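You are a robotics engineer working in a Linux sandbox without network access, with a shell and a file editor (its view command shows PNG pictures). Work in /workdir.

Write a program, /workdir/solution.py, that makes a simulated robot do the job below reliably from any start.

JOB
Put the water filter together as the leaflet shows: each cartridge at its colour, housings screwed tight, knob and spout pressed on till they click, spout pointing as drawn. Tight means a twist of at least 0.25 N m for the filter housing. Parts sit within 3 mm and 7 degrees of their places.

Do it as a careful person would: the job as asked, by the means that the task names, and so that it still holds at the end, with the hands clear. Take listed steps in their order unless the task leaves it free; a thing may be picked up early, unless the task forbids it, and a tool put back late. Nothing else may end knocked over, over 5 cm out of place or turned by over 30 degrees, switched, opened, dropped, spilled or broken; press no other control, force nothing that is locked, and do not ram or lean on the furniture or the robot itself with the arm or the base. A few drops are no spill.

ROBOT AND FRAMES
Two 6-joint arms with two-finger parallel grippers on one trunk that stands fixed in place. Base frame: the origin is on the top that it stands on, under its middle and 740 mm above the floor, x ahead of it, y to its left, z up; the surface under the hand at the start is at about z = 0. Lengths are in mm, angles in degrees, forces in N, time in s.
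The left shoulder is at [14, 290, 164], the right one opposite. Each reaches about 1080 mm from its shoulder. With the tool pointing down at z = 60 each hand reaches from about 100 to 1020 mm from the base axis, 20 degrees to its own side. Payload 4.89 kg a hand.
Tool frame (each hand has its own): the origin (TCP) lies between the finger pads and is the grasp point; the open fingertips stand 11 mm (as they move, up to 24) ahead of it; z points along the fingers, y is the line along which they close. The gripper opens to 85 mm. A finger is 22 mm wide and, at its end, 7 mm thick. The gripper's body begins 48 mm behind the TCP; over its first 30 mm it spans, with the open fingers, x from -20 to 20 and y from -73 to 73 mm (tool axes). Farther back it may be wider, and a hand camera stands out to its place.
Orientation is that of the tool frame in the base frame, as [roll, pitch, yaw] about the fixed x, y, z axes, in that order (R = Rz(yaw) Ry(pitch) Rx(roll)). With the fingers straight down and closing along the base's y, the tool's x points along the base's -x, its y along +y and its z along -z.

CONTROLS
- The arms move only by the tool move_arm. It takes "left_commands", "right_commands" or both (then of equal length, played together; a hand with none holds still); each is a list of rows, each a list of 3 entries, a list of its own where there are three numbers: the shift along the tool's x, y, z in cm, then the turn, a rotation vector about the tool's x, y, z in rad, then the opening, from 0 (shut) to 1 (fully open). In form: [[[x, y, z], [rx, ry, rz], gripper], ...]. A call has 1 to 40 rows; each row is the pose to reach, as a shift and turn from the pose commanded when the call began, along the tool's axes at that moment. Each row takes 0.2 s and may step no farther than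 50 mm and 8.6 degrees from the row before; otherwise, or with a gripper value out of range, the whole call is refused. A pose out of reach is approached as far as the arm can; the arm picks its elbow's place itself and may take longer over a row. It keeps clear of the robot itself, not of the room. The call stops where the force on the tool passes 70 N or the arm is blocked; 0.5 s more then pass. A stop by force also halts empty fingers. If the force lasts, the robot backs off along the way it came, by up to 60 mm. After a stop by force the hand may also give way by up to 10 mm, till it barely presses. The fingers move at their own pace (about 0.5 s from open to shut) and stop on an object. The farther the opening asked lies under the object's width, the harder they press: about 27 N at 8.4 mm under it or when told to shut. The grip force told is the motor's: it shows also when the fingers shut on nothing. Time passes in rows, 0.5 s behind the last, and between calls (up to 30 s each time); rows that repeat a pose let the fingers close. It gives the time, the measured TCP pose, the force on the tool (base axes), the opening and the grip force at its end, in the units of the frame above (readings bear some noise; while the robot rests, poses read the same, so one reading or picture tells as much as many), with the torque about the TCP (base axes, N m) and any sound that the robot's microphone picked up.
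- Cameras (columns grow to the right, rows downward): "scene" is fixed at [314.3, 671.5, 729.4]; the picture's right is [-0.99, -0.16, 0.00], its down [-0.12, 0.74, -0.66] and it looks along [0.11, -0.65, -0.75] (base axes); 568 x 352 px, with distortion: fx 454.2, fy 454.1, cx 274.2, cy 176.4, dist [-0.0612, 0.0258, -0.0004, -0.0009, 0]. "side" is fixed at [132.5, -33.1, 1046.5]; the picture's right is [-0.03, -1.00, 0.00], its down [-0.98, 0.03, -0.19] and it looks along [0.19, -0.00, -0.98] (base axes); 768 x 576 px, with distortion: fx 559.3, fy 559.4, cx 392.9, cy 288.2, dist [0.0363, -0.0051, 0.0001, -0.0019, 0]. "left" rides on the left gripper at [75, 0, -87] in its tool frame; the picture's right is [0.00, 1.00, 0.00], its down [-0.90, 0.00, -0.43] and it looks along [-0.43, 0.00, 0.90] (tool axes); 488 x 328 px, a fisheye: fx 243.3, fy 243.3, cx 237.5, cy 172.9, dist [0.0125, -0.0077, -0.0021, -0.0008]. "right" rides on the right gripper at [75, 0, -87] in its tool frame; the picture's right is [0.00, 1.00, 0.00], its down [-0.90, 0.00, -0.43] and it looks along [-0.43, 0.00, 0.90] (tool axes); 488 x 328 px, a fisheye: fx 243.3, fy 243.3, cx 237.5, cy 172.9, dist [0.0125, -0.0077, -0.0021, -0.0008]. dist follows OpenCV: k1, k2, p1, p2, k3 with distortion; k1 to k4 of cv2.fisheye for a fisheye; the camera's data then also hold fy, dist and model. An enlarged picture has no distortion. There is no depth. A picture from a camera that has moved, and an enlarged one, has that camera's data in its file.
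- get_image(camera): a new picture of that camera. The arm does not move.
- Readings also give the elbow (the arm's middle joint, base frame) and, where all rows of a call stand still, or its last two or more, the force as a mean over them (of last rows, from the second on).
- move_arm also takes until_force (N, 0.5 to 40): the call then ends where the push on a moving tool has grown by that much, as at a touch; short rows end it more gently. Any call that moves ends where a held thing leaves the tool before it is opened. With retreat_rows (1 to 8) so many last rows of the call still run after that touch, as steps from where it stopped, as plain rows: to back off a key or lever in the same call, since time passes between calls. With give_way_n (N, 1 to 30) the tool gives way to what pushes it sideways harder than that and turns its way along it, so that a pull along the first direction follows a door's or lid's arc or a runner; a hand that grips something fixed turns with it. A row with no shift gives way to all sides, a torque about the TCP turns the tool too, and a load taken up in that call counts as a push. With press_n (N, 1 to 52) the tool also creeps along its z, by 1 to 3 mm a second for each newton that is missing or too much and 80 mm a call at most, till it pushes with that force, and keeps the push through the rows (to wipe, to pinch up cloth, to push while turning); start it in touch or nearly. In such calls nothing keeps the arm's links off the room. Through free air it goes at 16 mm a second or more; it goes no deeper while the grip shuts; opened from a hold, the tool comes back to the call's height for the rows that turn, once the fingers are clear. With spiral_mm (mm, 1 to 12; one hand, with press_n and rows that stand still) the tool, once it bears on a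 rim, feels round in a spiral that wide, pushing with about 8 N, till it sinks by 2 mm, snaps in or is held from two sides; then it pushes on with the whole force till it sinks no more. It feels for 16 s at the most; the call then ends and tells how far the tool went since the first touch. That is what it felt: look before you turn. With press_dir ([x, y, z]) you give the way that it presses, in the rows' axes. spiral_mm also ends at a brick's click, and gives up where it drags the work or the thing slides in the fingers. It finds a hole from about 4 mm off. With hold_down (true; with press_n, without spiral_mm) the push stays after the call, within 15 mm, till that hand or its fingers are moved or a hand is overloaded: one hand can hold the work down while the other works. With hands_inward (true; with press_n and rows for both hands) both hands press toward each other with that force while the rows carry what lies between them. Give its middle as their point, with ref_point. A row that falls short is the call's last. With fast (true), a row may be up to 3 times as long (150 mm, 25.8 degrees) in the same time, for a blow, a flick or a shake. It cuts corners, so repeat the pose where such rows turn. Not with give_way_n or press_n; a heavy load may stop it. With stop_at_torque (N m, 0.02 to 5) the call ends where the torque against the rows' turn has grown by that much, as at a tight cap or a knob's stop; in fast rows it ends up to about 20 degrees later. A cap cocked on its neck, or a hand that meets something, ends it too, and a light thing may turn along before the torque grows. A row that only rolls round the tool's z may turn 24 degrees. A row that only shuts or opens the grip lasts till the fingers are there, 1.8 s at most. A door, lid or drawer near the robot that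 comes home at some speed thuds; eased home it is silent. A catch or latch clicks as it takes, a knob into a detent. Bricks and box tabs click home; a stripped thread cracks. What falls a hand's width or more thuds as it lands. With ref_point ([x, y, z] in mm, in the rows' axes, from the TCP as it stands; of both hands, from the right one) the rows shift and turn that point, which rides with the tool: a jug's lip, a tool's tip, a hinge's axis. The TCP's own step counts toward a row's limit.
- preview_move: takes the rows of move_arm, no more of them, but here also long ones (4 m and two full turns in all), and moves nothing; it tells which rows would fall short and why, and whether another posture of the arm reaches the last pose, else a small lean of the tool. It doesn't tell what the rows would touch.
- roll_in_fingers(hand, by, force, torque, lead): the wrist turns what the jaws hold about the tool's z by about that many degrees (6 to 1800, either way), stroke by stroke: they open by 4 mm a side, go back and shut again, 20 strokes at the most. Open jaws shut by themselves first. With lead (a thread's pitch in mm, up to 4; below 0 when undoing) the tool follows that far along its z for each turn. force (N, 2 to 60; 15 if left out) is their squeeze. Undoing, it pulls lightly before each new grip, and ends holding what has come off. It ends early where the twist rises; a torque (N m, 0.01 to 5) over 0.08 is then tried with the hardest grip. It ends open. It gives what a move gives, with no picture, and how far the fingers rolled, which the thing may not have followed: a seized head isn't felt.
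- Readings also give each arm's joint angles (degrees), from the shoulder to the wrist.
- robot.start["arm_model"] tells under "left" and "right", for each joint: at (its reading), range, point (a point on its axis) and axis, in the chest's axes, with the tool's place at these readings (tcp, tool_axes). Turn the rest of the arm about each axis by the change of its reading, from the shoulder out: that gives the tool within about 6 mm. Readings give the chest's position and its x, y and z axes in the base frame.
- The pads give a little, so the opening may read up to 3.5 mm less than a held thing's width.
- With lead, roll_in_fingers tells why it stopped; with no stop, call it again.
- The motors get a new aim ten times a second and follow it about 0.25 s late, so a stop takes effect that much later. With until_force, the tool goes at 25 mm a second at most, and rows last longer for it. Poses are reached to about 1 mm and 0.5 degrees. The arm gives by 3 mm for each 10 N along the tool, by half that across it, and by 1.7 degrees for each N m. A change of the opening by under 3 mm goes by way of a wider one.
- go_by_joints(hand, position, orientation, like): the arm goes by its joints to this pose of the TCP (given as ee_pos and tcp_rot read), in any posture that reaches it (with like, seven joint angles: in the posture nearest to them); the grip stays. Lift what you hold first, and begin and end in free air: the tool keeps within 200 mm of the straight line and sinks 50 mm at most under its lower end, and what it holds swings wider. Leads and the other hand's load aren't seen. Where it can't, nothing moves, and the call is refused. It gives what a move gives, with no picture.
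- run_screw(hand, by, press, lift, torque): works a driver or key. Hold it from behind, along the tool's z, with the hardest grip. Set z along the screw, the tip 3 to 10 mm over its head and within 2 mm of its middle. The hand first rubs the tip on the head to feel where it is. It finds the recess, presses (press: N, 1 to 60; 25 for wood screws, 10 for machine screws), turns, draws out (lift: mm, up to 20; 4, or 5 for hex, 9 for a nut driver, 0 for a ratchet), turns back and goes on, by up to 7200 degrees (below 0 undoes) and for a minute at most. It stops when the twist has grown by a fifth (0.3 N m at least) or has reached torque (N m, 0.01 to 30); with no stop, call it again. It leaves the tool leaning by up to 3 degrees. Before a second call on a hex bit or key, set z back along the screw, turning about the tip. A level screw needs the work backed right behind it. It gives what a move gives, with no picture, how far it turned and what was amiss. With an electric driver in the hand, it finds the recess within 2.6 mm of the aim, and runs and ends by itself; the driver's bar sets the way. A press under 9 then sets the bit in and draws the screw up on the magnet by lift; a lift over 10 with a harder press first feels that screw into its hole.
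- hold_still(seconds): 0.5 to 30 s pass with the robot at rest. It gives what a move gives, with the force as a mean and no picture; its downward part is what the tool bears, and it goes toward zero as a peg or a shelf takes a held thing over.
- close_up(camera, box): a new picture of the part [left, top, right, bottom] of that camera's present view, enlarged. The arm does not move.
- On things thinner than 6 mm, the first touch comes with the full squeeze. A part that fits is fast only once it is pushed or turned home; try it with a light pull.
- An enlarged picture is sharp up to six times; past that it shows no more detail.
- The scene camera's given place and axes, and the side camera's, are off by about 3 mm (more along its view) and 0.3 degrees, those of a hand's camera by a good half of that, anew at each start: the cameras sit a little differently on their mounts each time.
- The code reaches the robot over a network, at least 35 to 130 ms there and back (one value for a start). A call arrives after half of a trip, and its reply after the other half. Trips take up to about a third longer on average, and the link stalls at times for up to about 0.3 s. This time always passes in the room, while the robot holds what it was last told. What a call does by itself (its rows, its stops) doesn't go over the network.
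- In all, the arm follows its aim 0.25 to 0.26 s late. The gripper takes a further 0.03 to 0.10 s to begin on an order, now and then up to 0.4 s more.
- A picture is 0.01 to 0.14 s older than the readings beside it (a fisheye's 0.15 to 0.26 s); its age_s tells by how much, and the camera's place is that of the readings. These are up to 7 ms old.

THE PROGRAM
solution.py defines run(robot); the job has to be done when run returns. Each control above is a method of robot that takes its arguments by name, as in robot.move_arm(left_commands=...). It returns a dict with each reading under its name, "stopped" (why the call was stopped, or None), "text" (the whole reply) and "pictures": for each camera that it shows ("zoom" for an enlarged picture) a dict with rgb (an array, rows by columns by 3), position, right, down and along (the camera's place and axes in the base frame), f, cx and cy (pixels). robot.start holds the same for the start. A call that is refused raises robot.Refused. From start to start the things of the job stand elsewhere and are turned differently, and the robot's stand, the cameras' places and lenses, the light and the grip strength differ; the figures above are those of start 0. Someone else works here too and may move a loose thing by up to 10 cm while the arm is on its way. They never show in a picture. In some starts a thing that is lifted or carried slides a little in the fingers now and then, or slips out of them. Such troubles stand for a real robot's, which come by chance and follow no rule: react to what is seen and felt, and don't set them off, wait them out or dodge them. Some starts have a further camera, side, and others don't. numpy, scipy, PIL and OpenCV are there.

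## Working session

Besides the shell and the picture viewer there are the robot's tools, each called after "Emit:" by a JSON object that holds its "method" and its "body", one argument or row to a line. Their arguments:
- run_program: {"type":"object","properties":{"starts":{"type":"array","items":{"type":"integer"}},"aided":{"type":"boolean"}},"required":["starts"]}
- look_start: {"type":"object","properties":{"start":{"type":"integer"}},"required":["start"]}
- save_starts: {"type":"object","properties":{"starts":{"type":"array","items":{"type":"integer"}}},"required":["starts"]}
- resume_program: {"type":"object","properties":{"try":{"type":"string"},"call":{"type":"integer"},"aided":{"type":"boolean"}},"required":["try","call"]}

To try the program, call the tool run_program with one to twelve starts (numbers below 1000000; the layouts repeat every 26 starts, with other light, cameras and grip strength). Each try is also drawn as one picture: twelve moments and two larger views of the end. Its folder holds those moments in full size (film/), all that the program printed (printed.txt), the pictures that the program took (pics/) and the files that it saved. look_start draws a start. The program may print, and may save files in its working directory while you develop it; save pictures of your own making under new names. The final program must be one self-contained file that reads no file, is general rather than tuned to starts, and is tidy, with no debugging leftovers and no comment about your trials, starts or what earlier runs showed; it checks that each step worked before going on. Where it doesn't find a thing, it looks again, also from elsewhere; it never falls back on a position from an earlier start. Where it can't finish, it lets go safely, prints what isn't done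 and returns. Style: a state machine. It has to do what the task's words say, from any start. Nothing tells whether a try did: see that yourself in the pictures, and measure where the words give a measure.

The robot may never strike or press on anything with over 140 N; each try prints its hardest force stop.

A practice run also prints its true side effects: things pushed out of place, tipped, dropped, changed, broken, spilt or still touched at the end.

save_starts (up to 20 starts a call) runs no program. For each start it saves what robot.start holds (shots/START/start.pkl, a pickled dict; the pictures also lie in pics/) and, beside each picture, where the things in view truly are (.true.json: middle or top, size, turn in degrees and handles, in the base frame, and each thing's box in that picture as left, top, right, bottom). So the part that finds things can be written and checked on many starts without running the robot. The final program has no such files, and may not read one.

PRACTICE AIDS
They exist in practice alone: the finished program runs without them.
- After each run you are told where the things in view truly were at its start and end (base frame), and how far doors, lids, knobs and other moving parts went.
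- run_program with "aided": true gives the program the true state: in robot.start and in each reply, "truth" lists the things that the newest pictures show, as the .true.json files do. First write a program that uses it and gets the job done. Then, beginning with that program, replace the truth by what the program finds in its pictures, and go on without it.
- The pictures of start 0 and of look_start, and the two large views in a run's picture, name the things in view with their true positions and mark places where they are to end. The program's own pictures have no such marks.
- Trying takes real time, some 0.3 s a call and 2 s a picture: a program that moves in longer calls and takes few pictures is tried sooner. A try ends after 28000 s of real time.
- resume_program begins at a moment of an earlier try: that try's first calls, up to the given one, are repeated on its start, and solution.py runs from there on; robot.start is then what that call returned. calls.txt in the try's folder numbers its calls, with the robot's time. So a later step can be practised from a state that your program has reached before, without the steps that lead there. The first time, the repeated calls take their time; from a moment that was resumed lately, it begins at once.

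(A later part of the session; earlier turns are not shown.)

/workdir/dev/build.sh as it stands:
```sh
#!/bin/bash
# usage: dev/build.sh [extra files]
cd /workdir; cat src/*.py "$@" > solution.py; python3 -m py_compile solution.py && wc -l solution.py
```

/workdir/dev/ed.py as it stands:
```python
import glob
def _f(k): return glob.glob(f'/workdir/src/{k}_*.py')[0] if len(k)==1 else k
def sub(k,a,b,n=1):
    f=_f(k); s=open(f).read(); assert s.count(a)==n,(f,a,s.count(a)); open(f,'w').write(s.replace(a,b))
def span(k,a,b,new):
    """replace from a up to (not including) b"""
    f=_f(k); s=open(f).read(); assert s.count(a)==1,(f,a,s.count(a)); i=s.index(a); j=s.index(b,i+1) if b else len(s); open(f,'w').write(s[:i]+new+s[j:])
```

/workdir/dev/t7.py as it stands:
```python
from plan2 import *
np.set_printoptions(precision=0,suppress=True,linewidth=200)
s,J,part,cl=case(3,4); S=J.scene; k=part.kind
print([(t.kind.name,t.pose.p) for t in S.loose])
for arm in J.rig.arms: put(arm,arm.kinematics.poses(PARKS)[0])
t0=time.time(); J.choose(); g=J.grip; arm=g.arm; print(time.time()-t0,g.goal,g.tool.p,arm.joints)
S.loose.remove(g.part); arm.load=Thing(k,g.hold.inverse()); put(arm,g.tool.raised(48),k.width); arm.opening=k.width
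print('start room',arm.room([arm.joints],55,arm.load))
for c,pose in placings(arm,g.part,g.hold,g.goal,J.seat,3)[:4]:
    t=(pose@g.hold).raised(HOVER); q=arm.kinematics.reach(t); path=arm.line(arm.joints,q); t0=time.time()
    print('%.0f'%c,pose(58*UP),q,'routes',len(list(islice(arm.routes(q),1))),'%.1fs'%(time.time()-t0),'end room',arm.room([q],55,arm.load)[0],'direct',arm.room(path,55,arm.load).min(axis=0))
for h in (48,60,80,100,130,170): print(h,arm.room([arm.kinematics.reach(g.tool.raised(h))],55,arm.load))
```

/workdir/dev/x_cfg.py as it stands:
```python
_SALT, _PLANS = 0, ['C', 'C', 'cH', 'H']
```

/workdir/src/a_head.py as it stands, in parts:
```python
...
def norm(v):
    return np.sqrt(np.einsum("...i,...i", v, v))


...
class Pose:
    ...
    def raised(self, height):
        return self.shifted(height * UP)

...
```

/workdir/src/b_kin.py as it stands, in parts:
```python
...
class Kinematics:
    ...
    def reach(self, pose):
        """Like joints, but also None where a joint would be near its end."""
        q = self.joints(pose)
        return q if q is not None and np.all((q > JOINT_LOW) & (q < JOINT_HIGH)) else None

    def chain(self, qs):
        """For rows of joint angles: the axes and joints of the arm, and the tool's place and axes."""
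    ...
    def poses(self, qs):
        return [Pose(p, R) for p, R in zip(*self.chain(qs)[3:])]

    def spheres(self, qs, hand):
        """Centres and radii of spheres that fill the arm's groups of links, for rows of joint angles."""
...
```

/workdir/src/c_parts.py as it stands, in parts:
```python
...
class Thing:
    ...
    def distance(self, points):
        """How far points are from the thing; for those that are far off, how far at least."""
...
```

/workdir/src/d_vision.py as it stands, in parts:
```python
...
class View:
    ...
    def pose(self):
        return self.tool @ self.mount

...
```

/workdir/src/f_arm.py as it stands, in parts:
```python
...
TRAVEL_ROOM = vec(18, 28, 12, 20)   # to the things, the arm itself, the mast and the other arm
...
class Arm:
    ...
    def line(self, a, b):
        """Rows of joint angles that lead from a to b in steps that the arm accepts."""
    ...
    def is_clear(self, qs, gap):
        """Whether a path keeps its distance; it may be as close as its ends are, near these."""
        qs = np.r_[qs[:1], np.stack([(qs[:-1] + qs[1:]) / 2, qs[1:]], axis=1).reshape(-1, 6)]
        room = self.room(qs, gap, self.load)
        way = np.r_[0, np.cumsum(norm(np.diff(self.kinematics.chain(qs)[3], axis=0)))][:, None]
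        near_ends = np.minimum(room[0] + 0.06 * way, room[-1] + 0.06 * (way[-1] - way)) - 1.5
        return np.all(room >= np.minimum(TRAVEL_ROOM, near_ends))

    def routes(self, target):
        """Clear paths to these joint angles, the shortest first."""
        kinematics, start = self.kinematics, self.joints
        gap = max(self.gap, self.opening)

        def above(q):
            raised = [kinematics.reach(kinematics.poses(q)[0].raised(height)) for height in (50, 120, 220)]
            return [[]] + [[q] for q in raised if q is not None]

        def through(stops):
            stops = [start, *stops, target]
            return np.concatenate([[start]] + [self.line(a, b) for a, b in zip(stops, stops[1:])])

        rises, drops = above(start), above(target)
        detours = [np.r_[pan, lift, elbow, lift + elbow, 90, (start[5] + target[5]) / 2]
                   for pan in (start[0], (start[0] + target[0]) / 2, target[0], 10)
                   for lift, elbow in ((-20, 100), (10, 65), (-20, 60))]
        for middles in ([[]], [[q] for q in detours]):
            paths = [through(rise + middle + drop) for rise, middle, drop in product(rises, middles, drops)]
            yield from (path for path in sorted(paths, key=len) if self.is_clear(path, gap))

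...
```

```bash
cd /workdir/dev && export OMP_NUM_THREADS=1 && python3 - <<'EOF'
from ed import *
span('f','''        """Whether a path keeps its distance;''','''    def routes(''','''        """Whether a path keeps its distance; near and above its ends it may be as close as these are."""
        qs = np.r_[qs[:1], np.stack([(qs[:-1] + qs[1:]) / 2, qs[1:]], axis=1).reshape(-1, 6)]
        room = self.room(qs, gap, self.load)
        way = np.r_[0, np.cumsum(norm(np.diff(self.kinematics.chain(qs)[3][:, :2], axis=0)))][:, None]
        near_ends = np.minimum(room[0] - 2.5 + 0.1 * way, room[-1] - 1.5 + 0.1 * (way[-1] - way))
        return np.all(room >= np.minimum(TRAVEL_ROOM, near_ends))

''')
EOF
(timeout 500 python3 plan2.py 2 40 > /tmp/p1.txt 2>&1 & timeout 500 python3 plan2.py 3 40 > /tmp/p2.txt 2>&1; wait); cat /tmp/p1.txt /tmp/p2.txt | cut -c1-220; cd ..; dev/build.sh dev/debug.py dev/x_drop.py dev/x_cfg.py
```

```text
26 11 green cartridge [335. 232.  18.] hd 88 clear 0 21s ['L SHOVE 50', 'L UPRIGHT 30>60', 'L SEAT 0>0']
4 0 housing [ 334. -258.   28.] hd 111 clear 0 394s ['R ON_SIDE 0>0', 'R ON_SIDE 0>0', 'R ON_SIDE 0>0', 'R ON_SIDE 0>0', 'R ON_SIDE 0>0']
6 10 green cartridge [334. -33.  18.] hd -90 clear 1 23s ['L SHOVE 50', 'L ON_SIDE 30>0', 'L UPRIGHT 30>60', 'L SEAT 0>0']
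1975 solution.py
```

```bash
cd /workdir/dev && export OMP_NUM_THREADS=1 && cat >> t7.py <<'EOF'
a=arm.kinematics.reach(arm.pose.raised(120)); b=arm.kinematics.reach(t.raised(120))
for x,y in ((arm.joints,a),(a,b),(b,q)):
    p=np.r_[[x],arm.line(x,y)]; print(arm.room(p,55,arm.load)[:,0], arm.kinematics.chain(p)[3][[0,len(p)//2,-1]].ravel())
L=arm.spheres([a],55,arm.load)
for t in S.things: print(t.kind.name,{k:round(float((t.distance(c[0])-r).min())) for k,(c,r) in L.items()})
EOF
timeout 300 python3 t7.py | tail -22 | cut -c1-220
```

```text
0 [ 185. -130.   28.] [ 48. -21. 146. 125.  90.  48.] routes 0 8.6s end room [ 52. 117.  70. 328.] direct [-16. 110.  70. 328.]
0 [ 185. -130.   28.] [ 50. -12. 141. 129.  90. 110.] routes 0 10.9s end room [ 42. 144.  69. 268.] direct [-15. 119.  69. 268.]
0 [ 185. -130.   28.] [ 50. -16. 143. 127.  90.  80.] routes 0 9.1s end room [ 36. 131.  64. 295.] direct [-15. 119.  64. 295.]
0 [ 185. -130.   28.] [ 44. -25. 148. 123.  90.  14.] routes 0 8.6s end room [ 51.  87.  81. 347.] direct [-20.  87.  81. 347.]
48 [[  0. 118. 172. 355.]]
60 [[  0. 125. 172. 359.]]
80 [[ -2. 136. 172. 366.]]
100 [[  6. 148. 172. 372.]]
130 [[ 23. 163. 172. 380.]]
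170 [[ 59. 168. 172. 388.]]
[ 0. -1. 20. 57.] [ 349. -299.   81.  356. -299.  161.  349. -299.  201.]
[57. 57. 62. 59. 56. 57. 58. 64. 74. 75. 74. 70.] [ 349. -299.  201.  252. -195.  208.  147. -152.  213.]
[70. 78. 65. 51.] [ 147. -152.  213.  152. -147.  133.  147. -152.   93.]
surroundings {'shoulder': 135, 'upper arm': 157, 'heel': 121, 'forearm': 103, 'wrist': 312, 'hand': 190}
base {'shoulder': 252, 'upper arm': 269, 'heel': 233, 'forearm': 349, 'wrist': 279, 'hand': 111}
leaflet {'shoulder': 446, 'upper arm': 460, 'heel': 424, 'forearm': 371, 'wrist': 254, 'hand': 184}
seal board {'shoulder': 259, 'upper arm': 281, 'heel': 245, 'forearm': 479, 'wrist': 432, 'hand': 217}
spout holder {'shoulder': 262, 'upper arm': 293, 'heel': 257, 'forearm': 382, 'wrist': 330, 'hand': 128}
x {'shoulder': 109, 'upper arm': 119, 'heel': 83, 'forearm': 298, 'wrist': 266, 'hand': 62}
x {'shoulder': 219, 'upper arm': 231, 'heel': 195, 'forearm': 320, 'wrist': 265, 'hand': 57}
spout {'shoulder': 294, 'upper arm': 303, 'heel': 267, 'forearm': 274, 'wrist': 204, 'hand': 59}
knob {'shoulder': 214, 'upper arm': 231, 'heel': 195, 'forearm': 423, 'wrist': 376, 'hand': 151}
```

```bash
cd /workdir/dev && export OMP_NUM_THREADS=1 && python3 - <<'EOF'
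from ed import *
span('f','''            raised = [kinematics.reach(''','''        def through(''','''            raised = (kinematics.reach(kinematics.poses(q)[0].raised(height)) for height in range(40, 241, 40))
            stops = list(takewhile(lambda stop: stop is not None, raised))
            return [stops[:count] for count in (0, 1, 3, 6) if count <= len(stops)]

''')
sub('f','through(rise + middle + drop)','through(rise + middle + drop[::-1])')
EOF
(timeout 540 python3 plan2.py 2 40 > /tmp/p1.txt 2>&1 & timeout 540 python3 plan2.py 3 40 > /tmp/p2.txt 2>&1; wait); cat /tmp/p1.txt /tmp/p2.txt | cut -c1-220; cd ..; dev/build.sh dev/debug.py dev/x_drop.py dev/x_cfg.py
```

```text
26 11 green cartridge [335. 232.  18.] hd 88 clear 0 21s ['L SHOVE 50', 'L UPRIGHT 30>60', 'L SEAT 0>0']
39 16 housing [412. 106.  28.] hd 94 clear 1 24s ['L SHOVE 0', 'L ON_SIDE 15>0', 'R UPRIGHT 41>60', 'R SEAT 0>0']
40 of 40 {'UPRIGHT SEAT': 25, 'ON_SIDE UPRIGHT SEAT': 13, 'SHOVE UPRIGHT SEAT': 1, 'SHOVE ON_SIDE UPRIGHT SEAT': 1}
4 0 housing [ 334. -258.   28.] hd 111 clear 0 431s ['R ON_SIDE 0>0', 'R ON_SIDE 0>0', 'R ON_SIDE 0>0', 'R ON_SIDE 0>0', 'R ON_SIDE 0>0']
6 10 green cartridge [334. -33.  18.] hd -90 clear 1 26s ['L SHOVE 50', 'L ON_SIDE 30>0', 'L UPRIGHT 30>60', 'L SEAT 0>0']
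1976 solution.py
```

```bash
cd /workdir/dev && export OMP_NUM_THREADS=1 && python3 - <<'EOF'
from ed import *
sub('f','room[0] - 2.5 + 0.1 * way','room[0] - 5 + 0.1 * way')
EOF
timeout 300 python3 t7.py | sed -n 3,6p | cut -c1-150; cd ..; dev/build.sh dev/debug.py dev/x_drop.py dev/x_cfg.py
```

```text
start room [[  0. 118. 172. 355.]]
0 [ 185. -130.   28.] [ 48. -21. 146. 125.  90.  48.] routes 1 0.3s end room [ 52. 117.  70. 328.] direct [-16. 110.  70. 328.]
0 [ 185. -130.   28.] [ 50. -12. 141. 129.  90. 110.] routes 1 0.5s end room [ 42. 144.  69. 268.] direct [-15. 119.  69. 268.]
0 [ 185. -130.   28.] [ 50. -16. 143. 127.  90.  80.] routes 1 0.4s end room [ 36. 131.  64. 295.] direct [-15. 119.  64. 295.]
1976 solution.py
```

Emit:
{"method": "run_program", "body": {
  "starts": [27,28,29,31,32,33,34,35,36,37,41,50],
  "aided": true
}}

```text
start 27: the program ran to its end; ended at 709 s after 270 calls; force stops 0; side effects: none; picture: runs/022_start27/film.png
truly, at the start (base frame, mm): filter seal middle [275.0, 183.0, 20.0], turned 70.0 degrees; sediment cartridge middle [459.0, 297.0, 45.0], turned -115.0 degrees; filter seal middle [250.0, 113.0, 20.0], turned 70.0 degrees; carbon cartridge middle [364.0, 296.0, 45.0], turned -101.0 degrees; filter seal middle [225.0, 42.0, 20.0], turned 70.0 degrees; mineral cartridge middle [426.0, 366.0, 45.0], turned -71.0 degrees; filter housing middle [204.0, -219.0, 59.0], turned 5.0 degrees; filter housing middle [326.0, -338.0, 59.0], turned 22.0 degrees; filter housing middle [290.0, -165.0, 59.0], turned -64.0 degrees; filter spout middle [495.0, -338.0, 101.0], turned -71.0 degrees; filter tap knob middle [166.0, -60.0, 12.0], turned -107.0 degrees; water filter leaflet middle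 [631.0, 15.0, 133.0], turned -83.0 degrees; tall plate hoop middle [506.0, -580.0, 64.0], turned -90.0 degrees; water filter base middle [413.0, 30.0, 32.0], turned -90.0 degrees; spout holder middle [486.0, -310.0, 23.0], turned -96.0 degrees; tall plate hoop middle [464.0, -580.0, 64.0], turned -90.0 degrees
truly, at the end (base frame, mm): filter seal middle [275.0, 183.0, 20.0], turned 70.0 degrees; sediment cartridge middle [407.0, 150.0, 92.0], turned -176.0 degrees; filter seal middle [250.0, 113.0, 20.0], turned 70.0 degrees; carbon cartridge middle [404.0, 65.0, 92.0], turned -102.0 degrees; filter seal middle [225.0, 42.0, 20.0], turned 70.0 degrees; mineral cartridge middle [404.0, -21.0, 92.0], turned -84.0 degrees; filter housing middle [406.0, 150.0, 94.0], turned 7.0 degrees; filter housing middle [405.0, 65.0, 94.0], turned 134.0 degrees; filter housing middle [403.0, -20.0, 94.0], turned -19.0 degrees; filter spout middle [495.0, -338.0, 101.0], turned -71.0 degrees; filter tap knob middle [166.0, -60.0, 12.0], turned -107.0 degrees
plan cH
DROP housing [ 203. -238.   49.]
carry: dropped on purpose
DROP housing [ 312. -358.   50.]
carry: dropped on purpose
DROP housing [ 329. -107.  127.]
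carry: dropped on purpose
The water filter is assembled.
t 709.1 real 1541 calls 270

start 28: the program ran to its end; ended at 432 s after 265 calls; force stops 0; side effects: none; picture: runs/022_start28/film.png
truly, at the start (base frame, mm): filter seal middle [272.0, 210.0, 20.0], turned 61.0 degrees; sediment cartridge middle [435.0, 365.0, 45.0], turned -126.0 degrees; filter seal middle [235.0, 144.0, 20.0], turned 61.0 degrees; carbon cartridge middle [584.0, 423.0, 45.0], turned -154.0 degrees; filter seal middle [198.0, 79.0, 20.0], turned 61.0 degrees; mineral cartridge middle [293.0, 376.0, 45.0], turned 126.0 degrees; filter housing middle [247.0, -111.0, 59.0], turned 94.0 degrees; filter housing middle [367.0, -249.0, 59.0], turned 120.0 degrees; filter housing middle [375.0, -149.0, 59.0], turned 125.0 degrees; filter spout middle [549.0, -219.0, 101.0], turned -39.0 degrees; filter tap knob middle [306.0, -11.0, 12.0], turned 164.0 degrees; water filter leaflet middle [638.0, 146.0, 133.0], turned -90.0 degrees; spout holder middle [526.0, -201.0, 23.0], turned -64.0 degrees; tall plate hoop middle [506.0, -480.0, 64.0], turned -90.0 degrees; water filter base middle [413.0, 130.0, 32.0], turned -90.0 degrees; tall plate hoop middle [464.0, -480.0, 64.0], turned -90.0 degrees
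truly, at the end (base frame, mm): filter seal middle [270.0, 213.0, 20.0], turned 57.0 degrees; sediment cartridge middle [405.0, 250.0, 92.0], turned -17.0 degrees; filter seal middle [234.0, 143.0, 20.0], turned 61.0 degrees; carbon cartridge middle [406.0, 165.0, 92.0], turned -101.0 degrees; filter seal middle [198.0, 79.0, 20.0], turned 61.0 degrees; mineral cartridge middle [406.0, 80.0, 92.0], turned 33.0 degrees; filter housing middle [247.0, -111.0, 59.0], turned 94.0 degrees; filter housing middle [367.0, -249.0, 59.0], turned 120.0 degrees; filter housing middle [375.0, -149.0, 59.0], turned 125.0 degrees; filter spout middle [549.0, -219.0, 101.0], turned -39.0 degrees; filter tap knob middle [306.0, -11.0, 12.0], turned 164.0 degrees
plan C
DROP yellow cartridge [436. 375.  87.]
carry: dropped on purpose
DROP black cartridge [476. 252. 114.]
carry: dropped on purpose
DROP green cartridge [390.  96. 163.]
carry: dropped on purpose
The water filter is assembled.
t 432.2 real 944 calls 265

start 29: the program ran to its end; ended at 437 s after 322 calls; force stops 0; side effects: none; picture: runs/022_start29/film.png
truly, at the start (base frame, mm): filter seal middle [209.0, 189.0, 20.0], turned 81.0 degrees; sediment cartridge middle [476.0, 439.0, 45.0], turned 20.0 degrees; filter seal middle [196.0, 115.0, 20.0], turned 81.0 degrees; carbon cartridge middle [463.0, 318.0, 45.0], turned -68.0 degrees; filter seal middle [184.0, 41.0, 20.0], turned 81.0 degrees; mineral cartridge middle [344.0, 313.0, 45.0], turned -95.0 degrees; filter housing middle [217.0, -166.0, 59.0], turned 51.0 degrees; filter housing middle [271.0, -305.0, 59.0], turned 21.0 degrees; filter housing middle [323.0, -177.0, 59.0], turned 79.0 degrees; filter spout middle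 [475.0, -278.0, 101.0], turned -71.0 degrees; filter tap knob middle [116.0, -45.0, 12.0], turned 155.0 degrees; spout holder middle [466.0, -251.0, 23.0], turned -96.0 degrees; water filter leaflet middle [619.0, 100.0, 133.0], turned -90.0 degrees; water filter base middle [363.0, 80.0, 32.0], turned -90.0 degrees; tall plate hoop middle [456.0, -530.0, 64.0], turned -90.0 degrees; tall plate hoop middle [414.0, -530.0, 64.0], turned -90.0 degrees
truly, at the end (base frame, mm): filter seal middle [209.0, 189.0, 20.0], turned 81.0 degrees; sediment cartridge middle [355.0, 199.0, 92.0], turned 6.0 degrees; filter seal middle [196.0, 115.0, 20.0], turned 81.0 degrees; carbon cartridge middle [355.0, 114.0, 92.0], turned -68.0 degrees; filter seal middle [184.0, 41.0, 20.0], turned 81.0 degrees; mineral cartridge middle [354.0, 30.0, 92.0], turned -110.0 degrees; filter housing middle [355.0, 199.0, 94.0], turned 126.0 degrees; filter housing middle [376.0, 360.0, 59.0], turned 158.0 degrees; filter housing middle [170.0, -159.0, 59.0], turned -170.0 degrees; filter spout middle [475.0, -278.0, 101.0], turned -71.0 degrees; filter tap knob middle [116.0, -45.0, 12.0], turned 155.0 degrees; seal board middle [196.0, 115.0, 9.0], turned -99.0 degrees; water filter base middle [363.0, 79.0, 32.0], turned -90.0 degrees; spout holder middle [466.0, -251.0, 23.0], turned -96.0 degrees; low plate hoop middle [286.0, -530.0, 46.0], turned -90.0 degrees; low plate hoop middle [328.0, -530.0, 46.0], turned -90.0 degrees
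plan cH
DROP housing [404. -19. 209.]
carry: dropped on purpose
DROP housing [ 321. -168.   49.]
carry: dropped on purpose
set_down: the right arm did not get to its goal: out of reach
survey: the right arm finds no way to its resting place
survey: the right arm finds no way to its resting place
survey: the right arm finds no way to its resting place
survey: the right arm finds no way to its resting place
survey: the right arm finds no way to its resting place
survey: the right arm finds no way to its resting place
survey: the right arm finds no way to its resting place
survey: the right arm finds no way to its resting place
survey: the right arm finds no way to its resting place
survey: the right arm finds no way to its resting place
finish: the right arm finds no way to its resting place
Not done: the housing at (-35, 0) on the base.
Not done: the housing at (50, 0) on the base.
t 428.7 real 1037 calls 322

start 31: the program ran to its end; ended at 812 s after 315 calls; force stops 0; side effects: none; picture: runs/022_start31/film.png
truly, at the start (base frame, mm): filter seal middle [203.0, 235.0, 20.0], turned 104.0 degrees; sediment cartridge middle [376.0, 409.0, 45.0], turned -38.0 degrees; filter seal middle [221.0, 162.0, 20.0], turned 104.0 degrees; carbon cartridge middle [400.0, 325.0, 45.0], turned 149.0 degrees; filter seal middle [239.0, 89.0, 20.0], turned 104.0 degrees; mineral cartridge middle [209.0, 323.0, 45.0], turned 82.0 degrees; filter housing middle [207.0, -190.0, 59.0], turned 105.0 degrees; filter housing middle [292.0, -286.0, 59.0], turned -2.0 degrees; filter housing middle [301.0, -156.0, 59.0], turned -72.0 degrees; filter spout middle [452.0, -258.0, 101.0], turned -100.0 degrees; filter tap knob middle [163.0, -45.0, 12.0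], turned -90.0 degrees; water filter leaflet middle [598.0, 225.0, 133.0], turned -88.0 degrees; spout holder middle [457.0, -230.0, 23.0], turned -125.0 degrees; water filter base middle [363.0, 80.0, 32.0], turned -90.0 degrees
truly, at the end (base frame, mm): filter seal middle [203.0, 235.0, 20.0], turned 104.0 degrees; sediment cartridge middle [354.0, 198.0, 92.0], turned -54.0 degrees; filter seal middle [221.0, 162.0, 20.0], turned 104.0 degrees; carbon cartridge middle [353.0, 113.0, 92.0], turned 133.0 degrees; filter seal middle [239.0, 89.0, 20.0], turned 104.0 degrees; mineral cartridge middle [353.0, 28.0, 92.0], turned 81.0 degrees; filter housing middle [354.0, 198.0, 94.0], turned -154.0 degrees; filter housing middle [353.0, 28.0, 94.0], turned -123.0 degrees; filter housing middle [354.0, 113.0, 94.0], turned 49.0 degrees; filter spout middle [448.0, -258.0, 101.0], turned -107.0 degrees; filter tap knob middle [163.0, -45.0, 12.0], turned -90.0 degrees
plan cH
DROP housing [294. -84. 221.]
carry: dropped on purpose
DROP housing [ 331. -263.   79.]
carry: dropped on purpose
DROP housing [ 368. -264.   59.]
carry: dropped on purpose
grasp: the fingers met something on their way to the housing
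The water filter is assembled.
t 811.6 real 1689 calls 315

start 32: the program ran to its end; ended at 388 s after 272 calls; force stops 0; side effects: none; picture: runs/022_start32/film.png
truly, at the start (base frame, mm): filter seal middle [139.0, 208.0, 20.0], turned 96.0 degrees; sediment cartridge middle [192.0, 506.0, 45.0], turned -105.0 degrees; filter seal middle [147.0, 133.0, 20.0], turned 96.0 degrees; carbon cartridge middle [351.0, 408.0, 45.0], turned -99.0 degrees; filter seal middle [155.0, 58.0, 20.0], turned 96.0 degrees; mineral cartridge middle [139.0, 315.0, 45.0], turned -156.0 degrees; filter housing middle [112.0, -161.0, 59.0], turned -129.0 degrees; filter housing middle [209.0, -284.0, 59.0], turned -155.0 degrees; filter housing middle [266.0, -188.0, 59.0], turned 162.0 degrees; filter spout middle [386.0, -210.0, 101.0], turned -87.0 degrees; filter tap knob middle [170.0, -21.0, 12.0], turned -61.0 degrees; water filter leaflet middle [560.0, 40.0, 133.0], turned -93.0 degrees; spout holder middle [385.0, -181.0, 23.0], turned -112.0 degrees; tall plate hoop middle [406.0, -530.0, 64.0], turned -90.0 degrees
truly, at the end (base frame, mm): filter seal middle [139.0, 208.0, 20.0], turned 96.0 degrees; sediment cartridge middle [192.0, 506.0, 45.0], turned -105.0 degrees; filter seal middle [147.0, 133.0, 20.0], turned 96.0 degrees; carbon cartridge middle [351.0, 408.0, 45.0], turned -99.0 degrees; filter seal middle [155.0, 58.0, 20.0], turned 96.0 degrees; mineral cartridge middle [139.0, 315.0, 45.0], turned -156.0 degrees; filter housing middle [162.0, -159.0, 59.0], turned 145.0 degrees; filter housing middle [209.0, -284.0, 59.0], turned -155.0 degrees; filter housing middle [306.0, 200.0, 94.0], turned -108.0 degrees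; filter spout middle [386.0, -210.0, 101.0], turned -87.0 degrees; filter tap knob middle [172.0, -25.0, 12.0], turned -51.0 degrees; spout holder middle [385.0, -181.0, 23.0], turned -112.0 degrees; water filter base middle [314.0, 80.0, 32.0], turned -90.0 degrees; seal board middle [147.0, 133.0, 9.0], turned -84.0 degrees; low plate hoop middle [236.0, -530.0, 46.0], turned -90.0 degrees; low plate hoop middle [278.0, -530.0, 46.0], turned -90.0 degrees
plan H
DROP housing [235.  11. 121.]
carry: dropped on purpose
set_down: the right arm did not get to its goal: out of reach
DROP housing [260.  -1.  94.]
carry: dropped on purpose
set_down: the right arm did not get to its goal: out of reach
survey: the right arm finds no way to its resting place
survey: the right arm finds no way to its resting place
survey: the right arm finds no way to its resting place
survey: the right arm finds no way to its resting place
survey: the right arm finds no way to its resting place
survey: the right arm finds no way to its resting place
survey: the right arm finds no way to its resting place
survey: the right arm finds no way to its resting place
survey: the right arm finds no way to its resting place
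survey: the right arm finds no way to its resting place
finish: the right arm finds no way to its resting place
Not done: the housing at (-35, 0) on the base.
Not done: the housing at (50, 0) on the base.
t 379.0 real 902 calls 272

start 33: the program ran to its end; ended at 697 s after 418 calls; force stops 0; side effects: none; picture: runs/022_start33/film.png
truly, at the start (base frame, mm): filter seal middle [259.0, 277.0, 20.0], turned 94.0 degrees; sediment cartridge middle [339.0, 529.0, 45.0], turned 56.0 degrees; filter seal middle [264.0, 203.0, 20.0], turned 94.0 degrees; carbon cartridge middle [499.0, 406.0, 45.0], turned -95.0 degrees; filter seal middle [268.0, 128.0, 20.0], turned 94.0 degrees; mineral cartridge middle [297.0, 401.0, 45.0], turned 172.0 degrees; filter housing middle [281.0, -13.0, 59.0], turned -94.0 degrees; filter housing middle [305.0, -150.0, 59.0], turned 136.0 degrees; filter housing middle [409.0, -55.0, 59.0], turned 91.0 degrees; filter spout middle [522.0, -175.0, 101.0], turned -87.0 degrees; filter tap knob middle [269.0, 51.0, 12.0], turned 118.0 degrees; water filter leaflet middle [630.0, 152.0, 133.0], turned -85.0 degrees; spout holder middle [520.0, -146.0, 23.0], turned -112.0 degrees; water filter base middle [413.0, 180.0, 32.0], turned -90.0 degrees; seal board middle [264.0, 203.0, 9.0], turned -86.0 degrees
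truly, at the end (base frame, mm): filter seal middle [259.0, 277.0, 20.0], turned 94.0 degrees; sediment cartridge middle [405.0, 299.0, 92.0], turned 21.0 degrees; filter seal middle [264.0, 203.0, 20.0], turned 94.0 degrees; carbon cartridge middle [495.0, 318.0, 17.0], turned -4.0 degrees; filter seal middle [268.0, 128.0, 20.0], turned 94.0 degrees; mineral cartridge middle [297.0, 401.0, 45.0], turned 172.0 degrees; filter housing middle [281.0, -13.0, 59.0], turned -94.0 degrees; filter housing middle [305.0, -150.0, 59.0], turned 136.0 degrees; filter housing middle [409.0, -55.0, 59.0], turned 91.0 degrees; filter spout middle [522.0, -175.0, 101.0], turned -87.0 degrees; filter tap knob middle [269.0, 51.0, 12.0], turned 118.0 degrees
plan C
DROP yellow cartridge [341. 525.  47.]
carry: dropped on purpose
DROP black cartridge [504. 400.  48.]
carry: dropped on purpose
grasp: the fingers met something on their way to the black cartridge
grasp: the fingers did not close on the black cartridge
grasp: the fingers did not close on the black cartridge
aim: the black cartridge is not where it was seen
grasp: the fingers did not close on the black cartridge
inspect: the black cartridge is not where it seemed to be
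grasp: the fingers did not close on the black cartridge
grasp: the fingers did not close on the black cartridge
grasp: the fingers did not close on the black cartridge
grasp: the fingers did not close on the black cartridge
aim: the black cartridge is not where it was seen
Not done: the black cartridge at (-35, 0) on the base.
Not done: the green cartridge at (50, 0) on the base.
t 696.8 real 1348 calls 418

start 34: the program ran to its end; ended at 692 s after 251 calls; force stops 0; side effects: none; picture: runs/022_start34/film.png
truly, at the start (base frame, mm): filter seal middle [258.0, 195.0, 20.0], turned 73.0 degrees; sediment cartridge middle [477.0, 363.0, 45.0], turned -105.0 degrees; filter seal middle [237.0, 123.0, 20.0], turned 73.0 degrees; carbon cartridge middle [522.0, 202.0, 45.0], turned 154.0 degrees; filter seal middle [215.0, 51.0, 20.0], turned 73.0 degrees; mineral cartridge middle [307.0, 357.0, 45.0], turned 30.0 degrees; filter housing middle [131.0, -65.0, 59.0], turned 70.0 degrees; filter housing middle [431.0, -293.0, 59.0], turned -35.0 degrees; filter housing middle [386.0, -106.0, 59.0], turned 121.0 degrees; filter spout middle [574.0, -204.0, 101.0], turned -73.0 degrees; filter tap knob middle [230.0, -39.0, 12.0], turned 59.0 degrees; spout holder middle [565.0, -177.0, 23.0], turned -98.0 degrees; water filter leaflet middle [666.0, 119.0, 133.0], turned -91.0 degrees; tall plate hoop middle [506.0, -480.0, 64.0], turned -90.0 degrees; tall plate hoop middle [464.0, -480.0, 64.0], turned -90.0 degrees; tall plate hoop middle [422.0, -480.0, 64.0], turned -90.0 degrees
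truly, at the end (base frame, mm): filter seal middle [258.0, 195.0, 20.0], turned 73.0 degrees; sediment cartridge middle [477.0, 363.0, 45.0], turned -105.0 degrees; filter seal middle [237.0, 123.0, 20.0], turned 73.0 degrees; carbon cartridge middle [522.0, 202.0, 45.0], turned 154.0 degrees; filter seal middle [215.0, 51.0, 20.0], turned 73.0 degrees; mineral cartridge middle [307.0, 357.0, 45.0], turned 30.0 degrees; filter housing middle [406.0, 250.0, 94.0], turned 57.0 degrees; filter housing middle [405.0, 80.0, 94.0], turned 74.0 degrees; filter housing middle [405.0, 165.0, 94.0], turned -167.0 degrees; filter spout middle [574.0, -204.0, 101.0], turned -73.0 degrees; filter tap knob middle [230.0, -39.0, 12.0], turned 59.0 degrees
plan H
DROP housing [125. -45.  50.]
carry: dropped on purpose
DROP housing [ 361. -118.   52.]
carry: dropped on purpose
DROP housing [ 419. -290.   88.]
carry: dropped on purpose
The water filter is assembled.
t 691.5 real 1374 calls 251

start 35: the program ran to its end; ended at 425 s after 272 calls; force stops 0; side effects: none; picture: runs/022_start35/film.png
truly, at the start (base frame, mm): filter seal middle [209.0, 188.0, 20.0], turned 78.0 degrees; sediment cartridge middle [474.0, 353.0, 45.0], turned 133.0 degrees; filter seal middle [194.0, 115.0, 20.0], turned 78.0 degrees; carbon cartridge middle [380.0, 315.0, 45.0], turned -133.0 degrees; filter seal middle [178.0, 41.0, 20.0], turned 78.0 degrees; mineral cartridge middle [297.0, 349.0, 45.0], turned 6.0 degrees; filter housing middle [255.0, -201.0, 59.0], turned 42.0 degrees; filter housing middle [317.0, -345.0, 59.0], turned -178.0 degrees; filter housing middle [352.0, -150.0, 59.0], turned 87.0 degrees; filter spout middle [458.0, -225.0,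 101.0], turned -89.0 degrees; filter tap knob middle [89.0, 48.0, 12.0], turned 81.0 degrees; spout holder middle [458.0, -196.0, 23.0], turned -114.0 degrees; water filter leaflet middle [619.0, 100.0, 133.0], turned -90.0 degrees; water filter base middle [363.0, 80.0, 32.0], turned -90.0 degrees; tall plate hoop middle [456.0, -530.0, 64.0], turned -90.0 degrees; tall plate hoop middle [414.0, -530.0, 64.0], turned -90.0 degrees
truly, at the end (base frame, mm): filter seal middle [209.0, 188.0, 20.0], turned 78.0 degrees; sediment cartridge middle [356.0, 200.0, 92.0], turned -57.0 degrees; filter seal middle [194.0, 115.0, 20.0], turned 78.0 degrees; carbon cartridge middle [355.0, 116.0, 92.0], turned -71.0 degrees; filter seal middle [178.0, 41.0, 20.0], turned 78.0 degrees; mineral cartridge middle [355.0, 30.0, 92.0], turned 59.0 degrees; filter housing middle [255.0, -201.0, 59.0], turned 42.0 degrees; filter housing middle [317.0, -345.0, 59.0], turned -178.0 degrees; filter housing middle [352.0, -150.0, 59.0], turned 87.0 degrees; filter spout middle [458.0, -225.0, 101.0], turned -89.0 degrees; filter tap knob middle [89.0, 48.0, 12.0], turned 81.0 degrees
plan C
DROP yellow cartridge [465. 343.  48.]
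carry: dropped on purpose
DROP black cartridge [382. 309.  48.]
carry: dropped on purpose
DROP green cartridge [306. 332.  50.]
carry: dropped on purpose
The water filter is assembled.
t 424.8 real 901 calls 272

start 36: the program ran to its end; ended at 755 s after 289 calls; force stops 0; side effects: none; picture: runs/022_start36/film.png
truly, at the start (base frame, mm): filter seal middle [223.0, 73.0, 20.0], turned 107.0 degrees; sediment cartridge middle [419.0, 291.0, 45.0], turned 78.0 degrees; filter seal middle [244.0, 2.0, 20.0], turned 107.0 degrees; carbon cartridge middle [512.0, 155.0, 45.0], turned -149.0 degrees; filter seal middle [266.0, -70.0, 20.0], turned 107.0 degrees; mineral cartridge middle [284.0, 223.0, 45.0], turned -140.0 degrees; filter housing middle [277.0, -325.0, 59.0], turned 88.0 degrees; filter housing middle [414.0, -326.0, 59.0], turned 33.0 degrees; filter housing middle [365.0, -204.0, 59.0], turned 70.0 degrees; filter spout middle [520.0, -342.0, 101.0], turned -93.0 degrees; filter tap knob middle [276.0, -211.0, 12.0], turned 77.0 degrees; water filter base middle [413.0, 30.0, 32.0], turned -90.0 degrees; water filter leaflet middle [657.0, 49.0, 133.0], turned -88.0 degrees; tall plate hoop middle [506.0, -580.0, 64.0], turned -90.0 degrees; tall plate hoop middle [464.0, -580.0, 64.0], turned -90.0 degrees; tall plate hoop middle [422.0, -580.0, 64.0], turned -90.0 degrees
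truly, at the end (base frame, mm): filter seal middle [223.0, 73.0, 20.0], turned 107.0 degrees; sediment cartridge middle [405.0, 151.0, 92.0], turned 78.0 degrees; filter seal middle [244.0, 2.0, 20.0], turned 107.0 degrees; carbon cartridge middle [404.0, 66.0, 92.0], turned -150.0 degrees; filter seal middle [266.0, -70.0, 20.0], turned 107.0 degrees; mineral cartridge middle [403.0, -20.0, 92.0], turned -139.0 degrees; filter housing middle [404.0, -20.0, 94.0], turned 64.0 degrees; filter housing middle [404.0, 65.0, 94.0], turned 123.0 degrees; filter housing middle [405.0, 150.0, 94.0], turned -50.0 degrees; filter spout middle [520.0, -342.0, 101.0], turned -93.0 degrees; filter tap knob middle [276.0, -211.0, 12.0], turned 77.0 degrees
plan cH
DROP housing [436.  -6. 189.]
carry: dropped on purpose
DROP housing [ 395. -323.   50.]
carry: dropped on purpose
DROP housing [442. 226. 152.]
carry: dropped on purpose
The water filter is assembled.
t 754.9 real 1577 calls 289

start 37: the program ran to its end; ended at 435 s after 284 calls; force stops 0; side effects: none; picture: runs/022_start37/film.png
truly, at the start (base frame, mm): filter seal middle [242.0, 171.0, 20.0], turned 87.0 degrees; sediment cartridge middle [264.0, 372.0, 45.0], turned 95.0 degrees; filter seal middle [238.0, 96.0, 20.0], turned 87.0 degrees; carbon cartridge middle [476.0, 298.0, 45.0], turned -81.0 degrees; filter seal middle [234.0, 21.0, 20.0], turned 87.0 degrees; mineral cartridge middle [248.0, 300.0, 45.0], turned -45.0 degrees; filter housing middle [282.0, -129.0, 59.0], turned 170.0 degrees; filter housing middle [361.0, -337.0, 59.0], turned 94.0 degrees; filter housing middle [402.0, -134.0, 59.0], turned 178.0 degrees; filter spout middle [591.0, -243.0, 101.0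], turned -73.0 degrees; filter tap knob middle [256.0, -55.0, 12.0], turned 75.0 degrees; spout holder middle [583.0, -215.0, 23.0], turned -98.0 degrees; water filter leaflet middle [637.0, 71.0, 133.0], turned -91.0 degrees; tall plate hoop middle [506.0, -530.0, 64.0], turned -90.0 degrees; tall plate hoop middle [464.0, -530.0, 64.0], turned -90.0 degrees; water filter base middle [413.0, 80.0, 32.0], turned -90.0 degrees
truly, at the end (base frame, mm): filter seal middle [242.0, 171.0, 20.0], turned 87.0 degrees; sediment cartridge middle [406.0, 200.0, 92.0], turned -18.0 degrees; filter seal middle [238.0, 96.0, 20.0], turned 87.0 degrees; carbon cartridge middle [404.0, 115.0, 92.0], turned 24.0 degrees; filter seal middle [234.0, 21.0, 20.0], turned 87.0 degrees; mineral cartridge middle [406.0, 30.0, 92.0], turned 32.0 degrees; filter housing middle [282.0, -129.0, 59.0], turned 170.0 degrees; filter housing middle [361.0, -337.0, 59.0], turned 94.0 degrees; filter housing middle [402.0, -134.0, 59.0], turned 178.0 degrees; filter spout middle [591.0, -243.0, 101.0], turned -73.0 degrees; filter tap knob middle [256.0, -55.0, 12.0], turned 75.0 degrees
plan C
DROP yellow cartridge [274. 390.  51.]
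carry: dropped on purpose
DROP black cartridge [470. 301.  46.]
carry: dropped on purpose
DROP green cartridge [418.  12. 122.]
carry: dropped on purpose
The water filter is assembled.
t 434.7 real 909 calls 284

start 41: the program ran to its end; ended at 432 s after 279 calls; force stops 0; side effects: none; picture: runs/022_start41/film.png
truly, at the start (base frame, mm): filter seal middle [158.0, 151.0, 20.0], turned 83.0 degrees; sediment cartridge middle [307.0, 507.0, 45.0], turned -122.0 degrees; filter seal middle [149.0, 77.0, 20.0], turned 83.0 degrees; carbon cartridge middle [401.0, 351.0, 45.0], turned 36.0 degrees; filter seal middle [140.0, 2.0, 20.0], turned 83.0 degrees; mineral cartridge middle [224.0, 413.0, 45.0], turned -103.0 degrees; filter housing middle [208.0, -211.0, 59.0], turned -96.0 degrees; filter housing middle [322.0, -278.0, 59.0], turned -31.0 degrees; filter housing middle [347.0, -125.0, 59.0], turned 136.0 degrees; filter spout middle [508.0, -210.0, 101.0], turned -88.0 degrees; filter tap knob middle [221.0, -133.0, 12.0], turned 64.0 degrees; water filter leaflet middle [557.0, 180.0, 133.0], turned -91.0 degrees; water filter base middle [313.0, 130.0, 32.0], turned -90.0 degrees; tall plate hoop middle [406.0, -480.0, 64.0], turned -90.0 degrees; spout holder middle [507.0, -181.0, 23.0], turned -113.0 degrees; tall plate hoop middle [364.0, -480.0, 64.0], turned -90.0 degrees
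truly, at the end (base frame, mm): filter seal middle [158.0, 151.0, 20.0], turned 83.0 degrees; sediment cartridge middle [304.0, 250.0, 92.0], turned -26.0 degrees; filter seal middle [149.0, 77.0, 20.0], turned 83.0 degrees; carbon cartridge middle [305.0, 164.0, 92.0], turned 160.0 degrees; filter seal middle [140.0, 2.0, 20.0], turned 83.0 degrees; mineral cartridge middle [305.0, 80.0, 92.0], turned -145.0 degrees; filter housing middle [208.0, -211.0, 59.0], turned -96.0 degrees; filter housing middle [322.0, -278.0, 59.0], turned -31.0 degrees; filter housing middle [347.0, -125.0, 59.0], turned 136.0 degrees; filter spout middle [508.0, -210.0, 101.0], turned -88.0 degrees; filter tap knob middle [221.0, -133.0, 12.0], turned 64.0 degrees
plan C
DROP yellow cartridge [312. 517.  49.]
carry: dropped on purpose
set_down: the yellow cartridge slipped out of the fingers
DROP black cartridge [410. 369.  51.]
carry: dropped on purpose
DROP green cartridge [219. 400.  50.]
carry: dropped on purpose
The water filter is assembled.
t 431.5 real 902 calls 279

start 50: the program ran to its end; ended at 679 s after 489 calls; force stops 0; side effects: none; picture: runs/022_start50/film.png
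truly, at the start (base frame, mm): filter seal middle [225.0, 344.0, 20.0], turned 81.0 degrees; sediment cartridge middle [404.0, 465.0, 45.0], turned -134.0 degrees; filter seal middle [213.0, 270.0, 20.0], turned 81.0 degrees; carbon cartridge middle [397.0, 398.0, 45.0], turned 154.0 degrees; filter seal middle [201.0, 196.0, 20.0], turned 81.0 degrees; mineral cartridge middle [209.0, 428.0, 45.0], turned 4.0 degrees; filter housing middle [119.0, -81.0, 59.0], turned 109.0 degrees; filter housing middle [365.0, -147.0, 59.0], turned 96.0 degrees; filter housing middle [297.0, -46.0, 59.0], turned 85.0 degrees; filter spout middle [528.0, -114.0, 101.0], turned -67.0 degrees; filter tap knob middle [208.0, 116.0, 12.0], turned -151.0 degrees; water filter base middle [363.0, 180.0, 32.0], turned -90.0 degrees; spout holder middle [516.0, -87.0, 23.0], turned -92.0 degrees; water filter leaflet middle [608.0, 231.0, 133.0], turned -91.0 degrees; seal board middle [213.0, 270.0, 9.0], turned -99.0 degrees
truly, at the end (base frame, mm): filter seal middle [225.0, 344.0, 20.0], turned 81.0 degrees; sediment cartridge middle [355.0, 300.0, 92.0], turned 67.0 degrees; filter seal middle [213.0, 270.0, 20.0], turned 81.0 degrees; carbon cartridge middle [356.0, 215.0, 92.0], turned 124.0 degrees; filter seal middle [201.0, 196.0, 20.0], turned 81.0 degrees; mineral cartridge middle [170.0, 497.0, 18.0], turned 29.0 degrees; filter housing middle [119.0, -81.0, 59.0], turned 109.0 degrees; filter housing middle [365.0, -147.0, 59.0], turned 96.0 degrees; filter housing middle [297.0, -46.0, 59.0], turned 85.0 degrees; filter spout middle [528.0, -114.0, 101.0], turned -67.0 degrees; filter tap knob middle [208.0, 116.0, 12.0], turned -151.0 degrees
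plan C
DROP yellow cartridge [398. 483.  50.]
carry: dropped on purpose
DROP black cartridge [363. 210.  79.]
carry: dropped on purpose
DROP green cartridge [199. 444.  51.]
carry: dropped on purpose
inspect: the right arm did not get to its goal: stopped in row 21 (right hand): the arm was blocked (arm near the robot's body); the commanded pose is now the measured one
grasp: the fingers met something on their way to the green cartridge
grasp: the fingers met something on their way to the green cartridge
grasp: the fingers met something on their way to the green cartridge
grasp: the fingers met something on their way to the green cartridge
grasp: the fingers met something on their way to the green cartridge
grasp: the fingers met something on their way to the green cartridge
grasp: the fingers met something on their way to the green cartridge
grasp: the fingers met something on their way to the green cartridge
grasp: the fingers met something on their way to the green cartridge
grasp: the fingers met something on their way to the green cartridge
grasp: the fingers met something on their way to the green cartridge
Not done: the green cartridge at (50, 0) on the base.
t 679.1 real 1297 calls 489
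```

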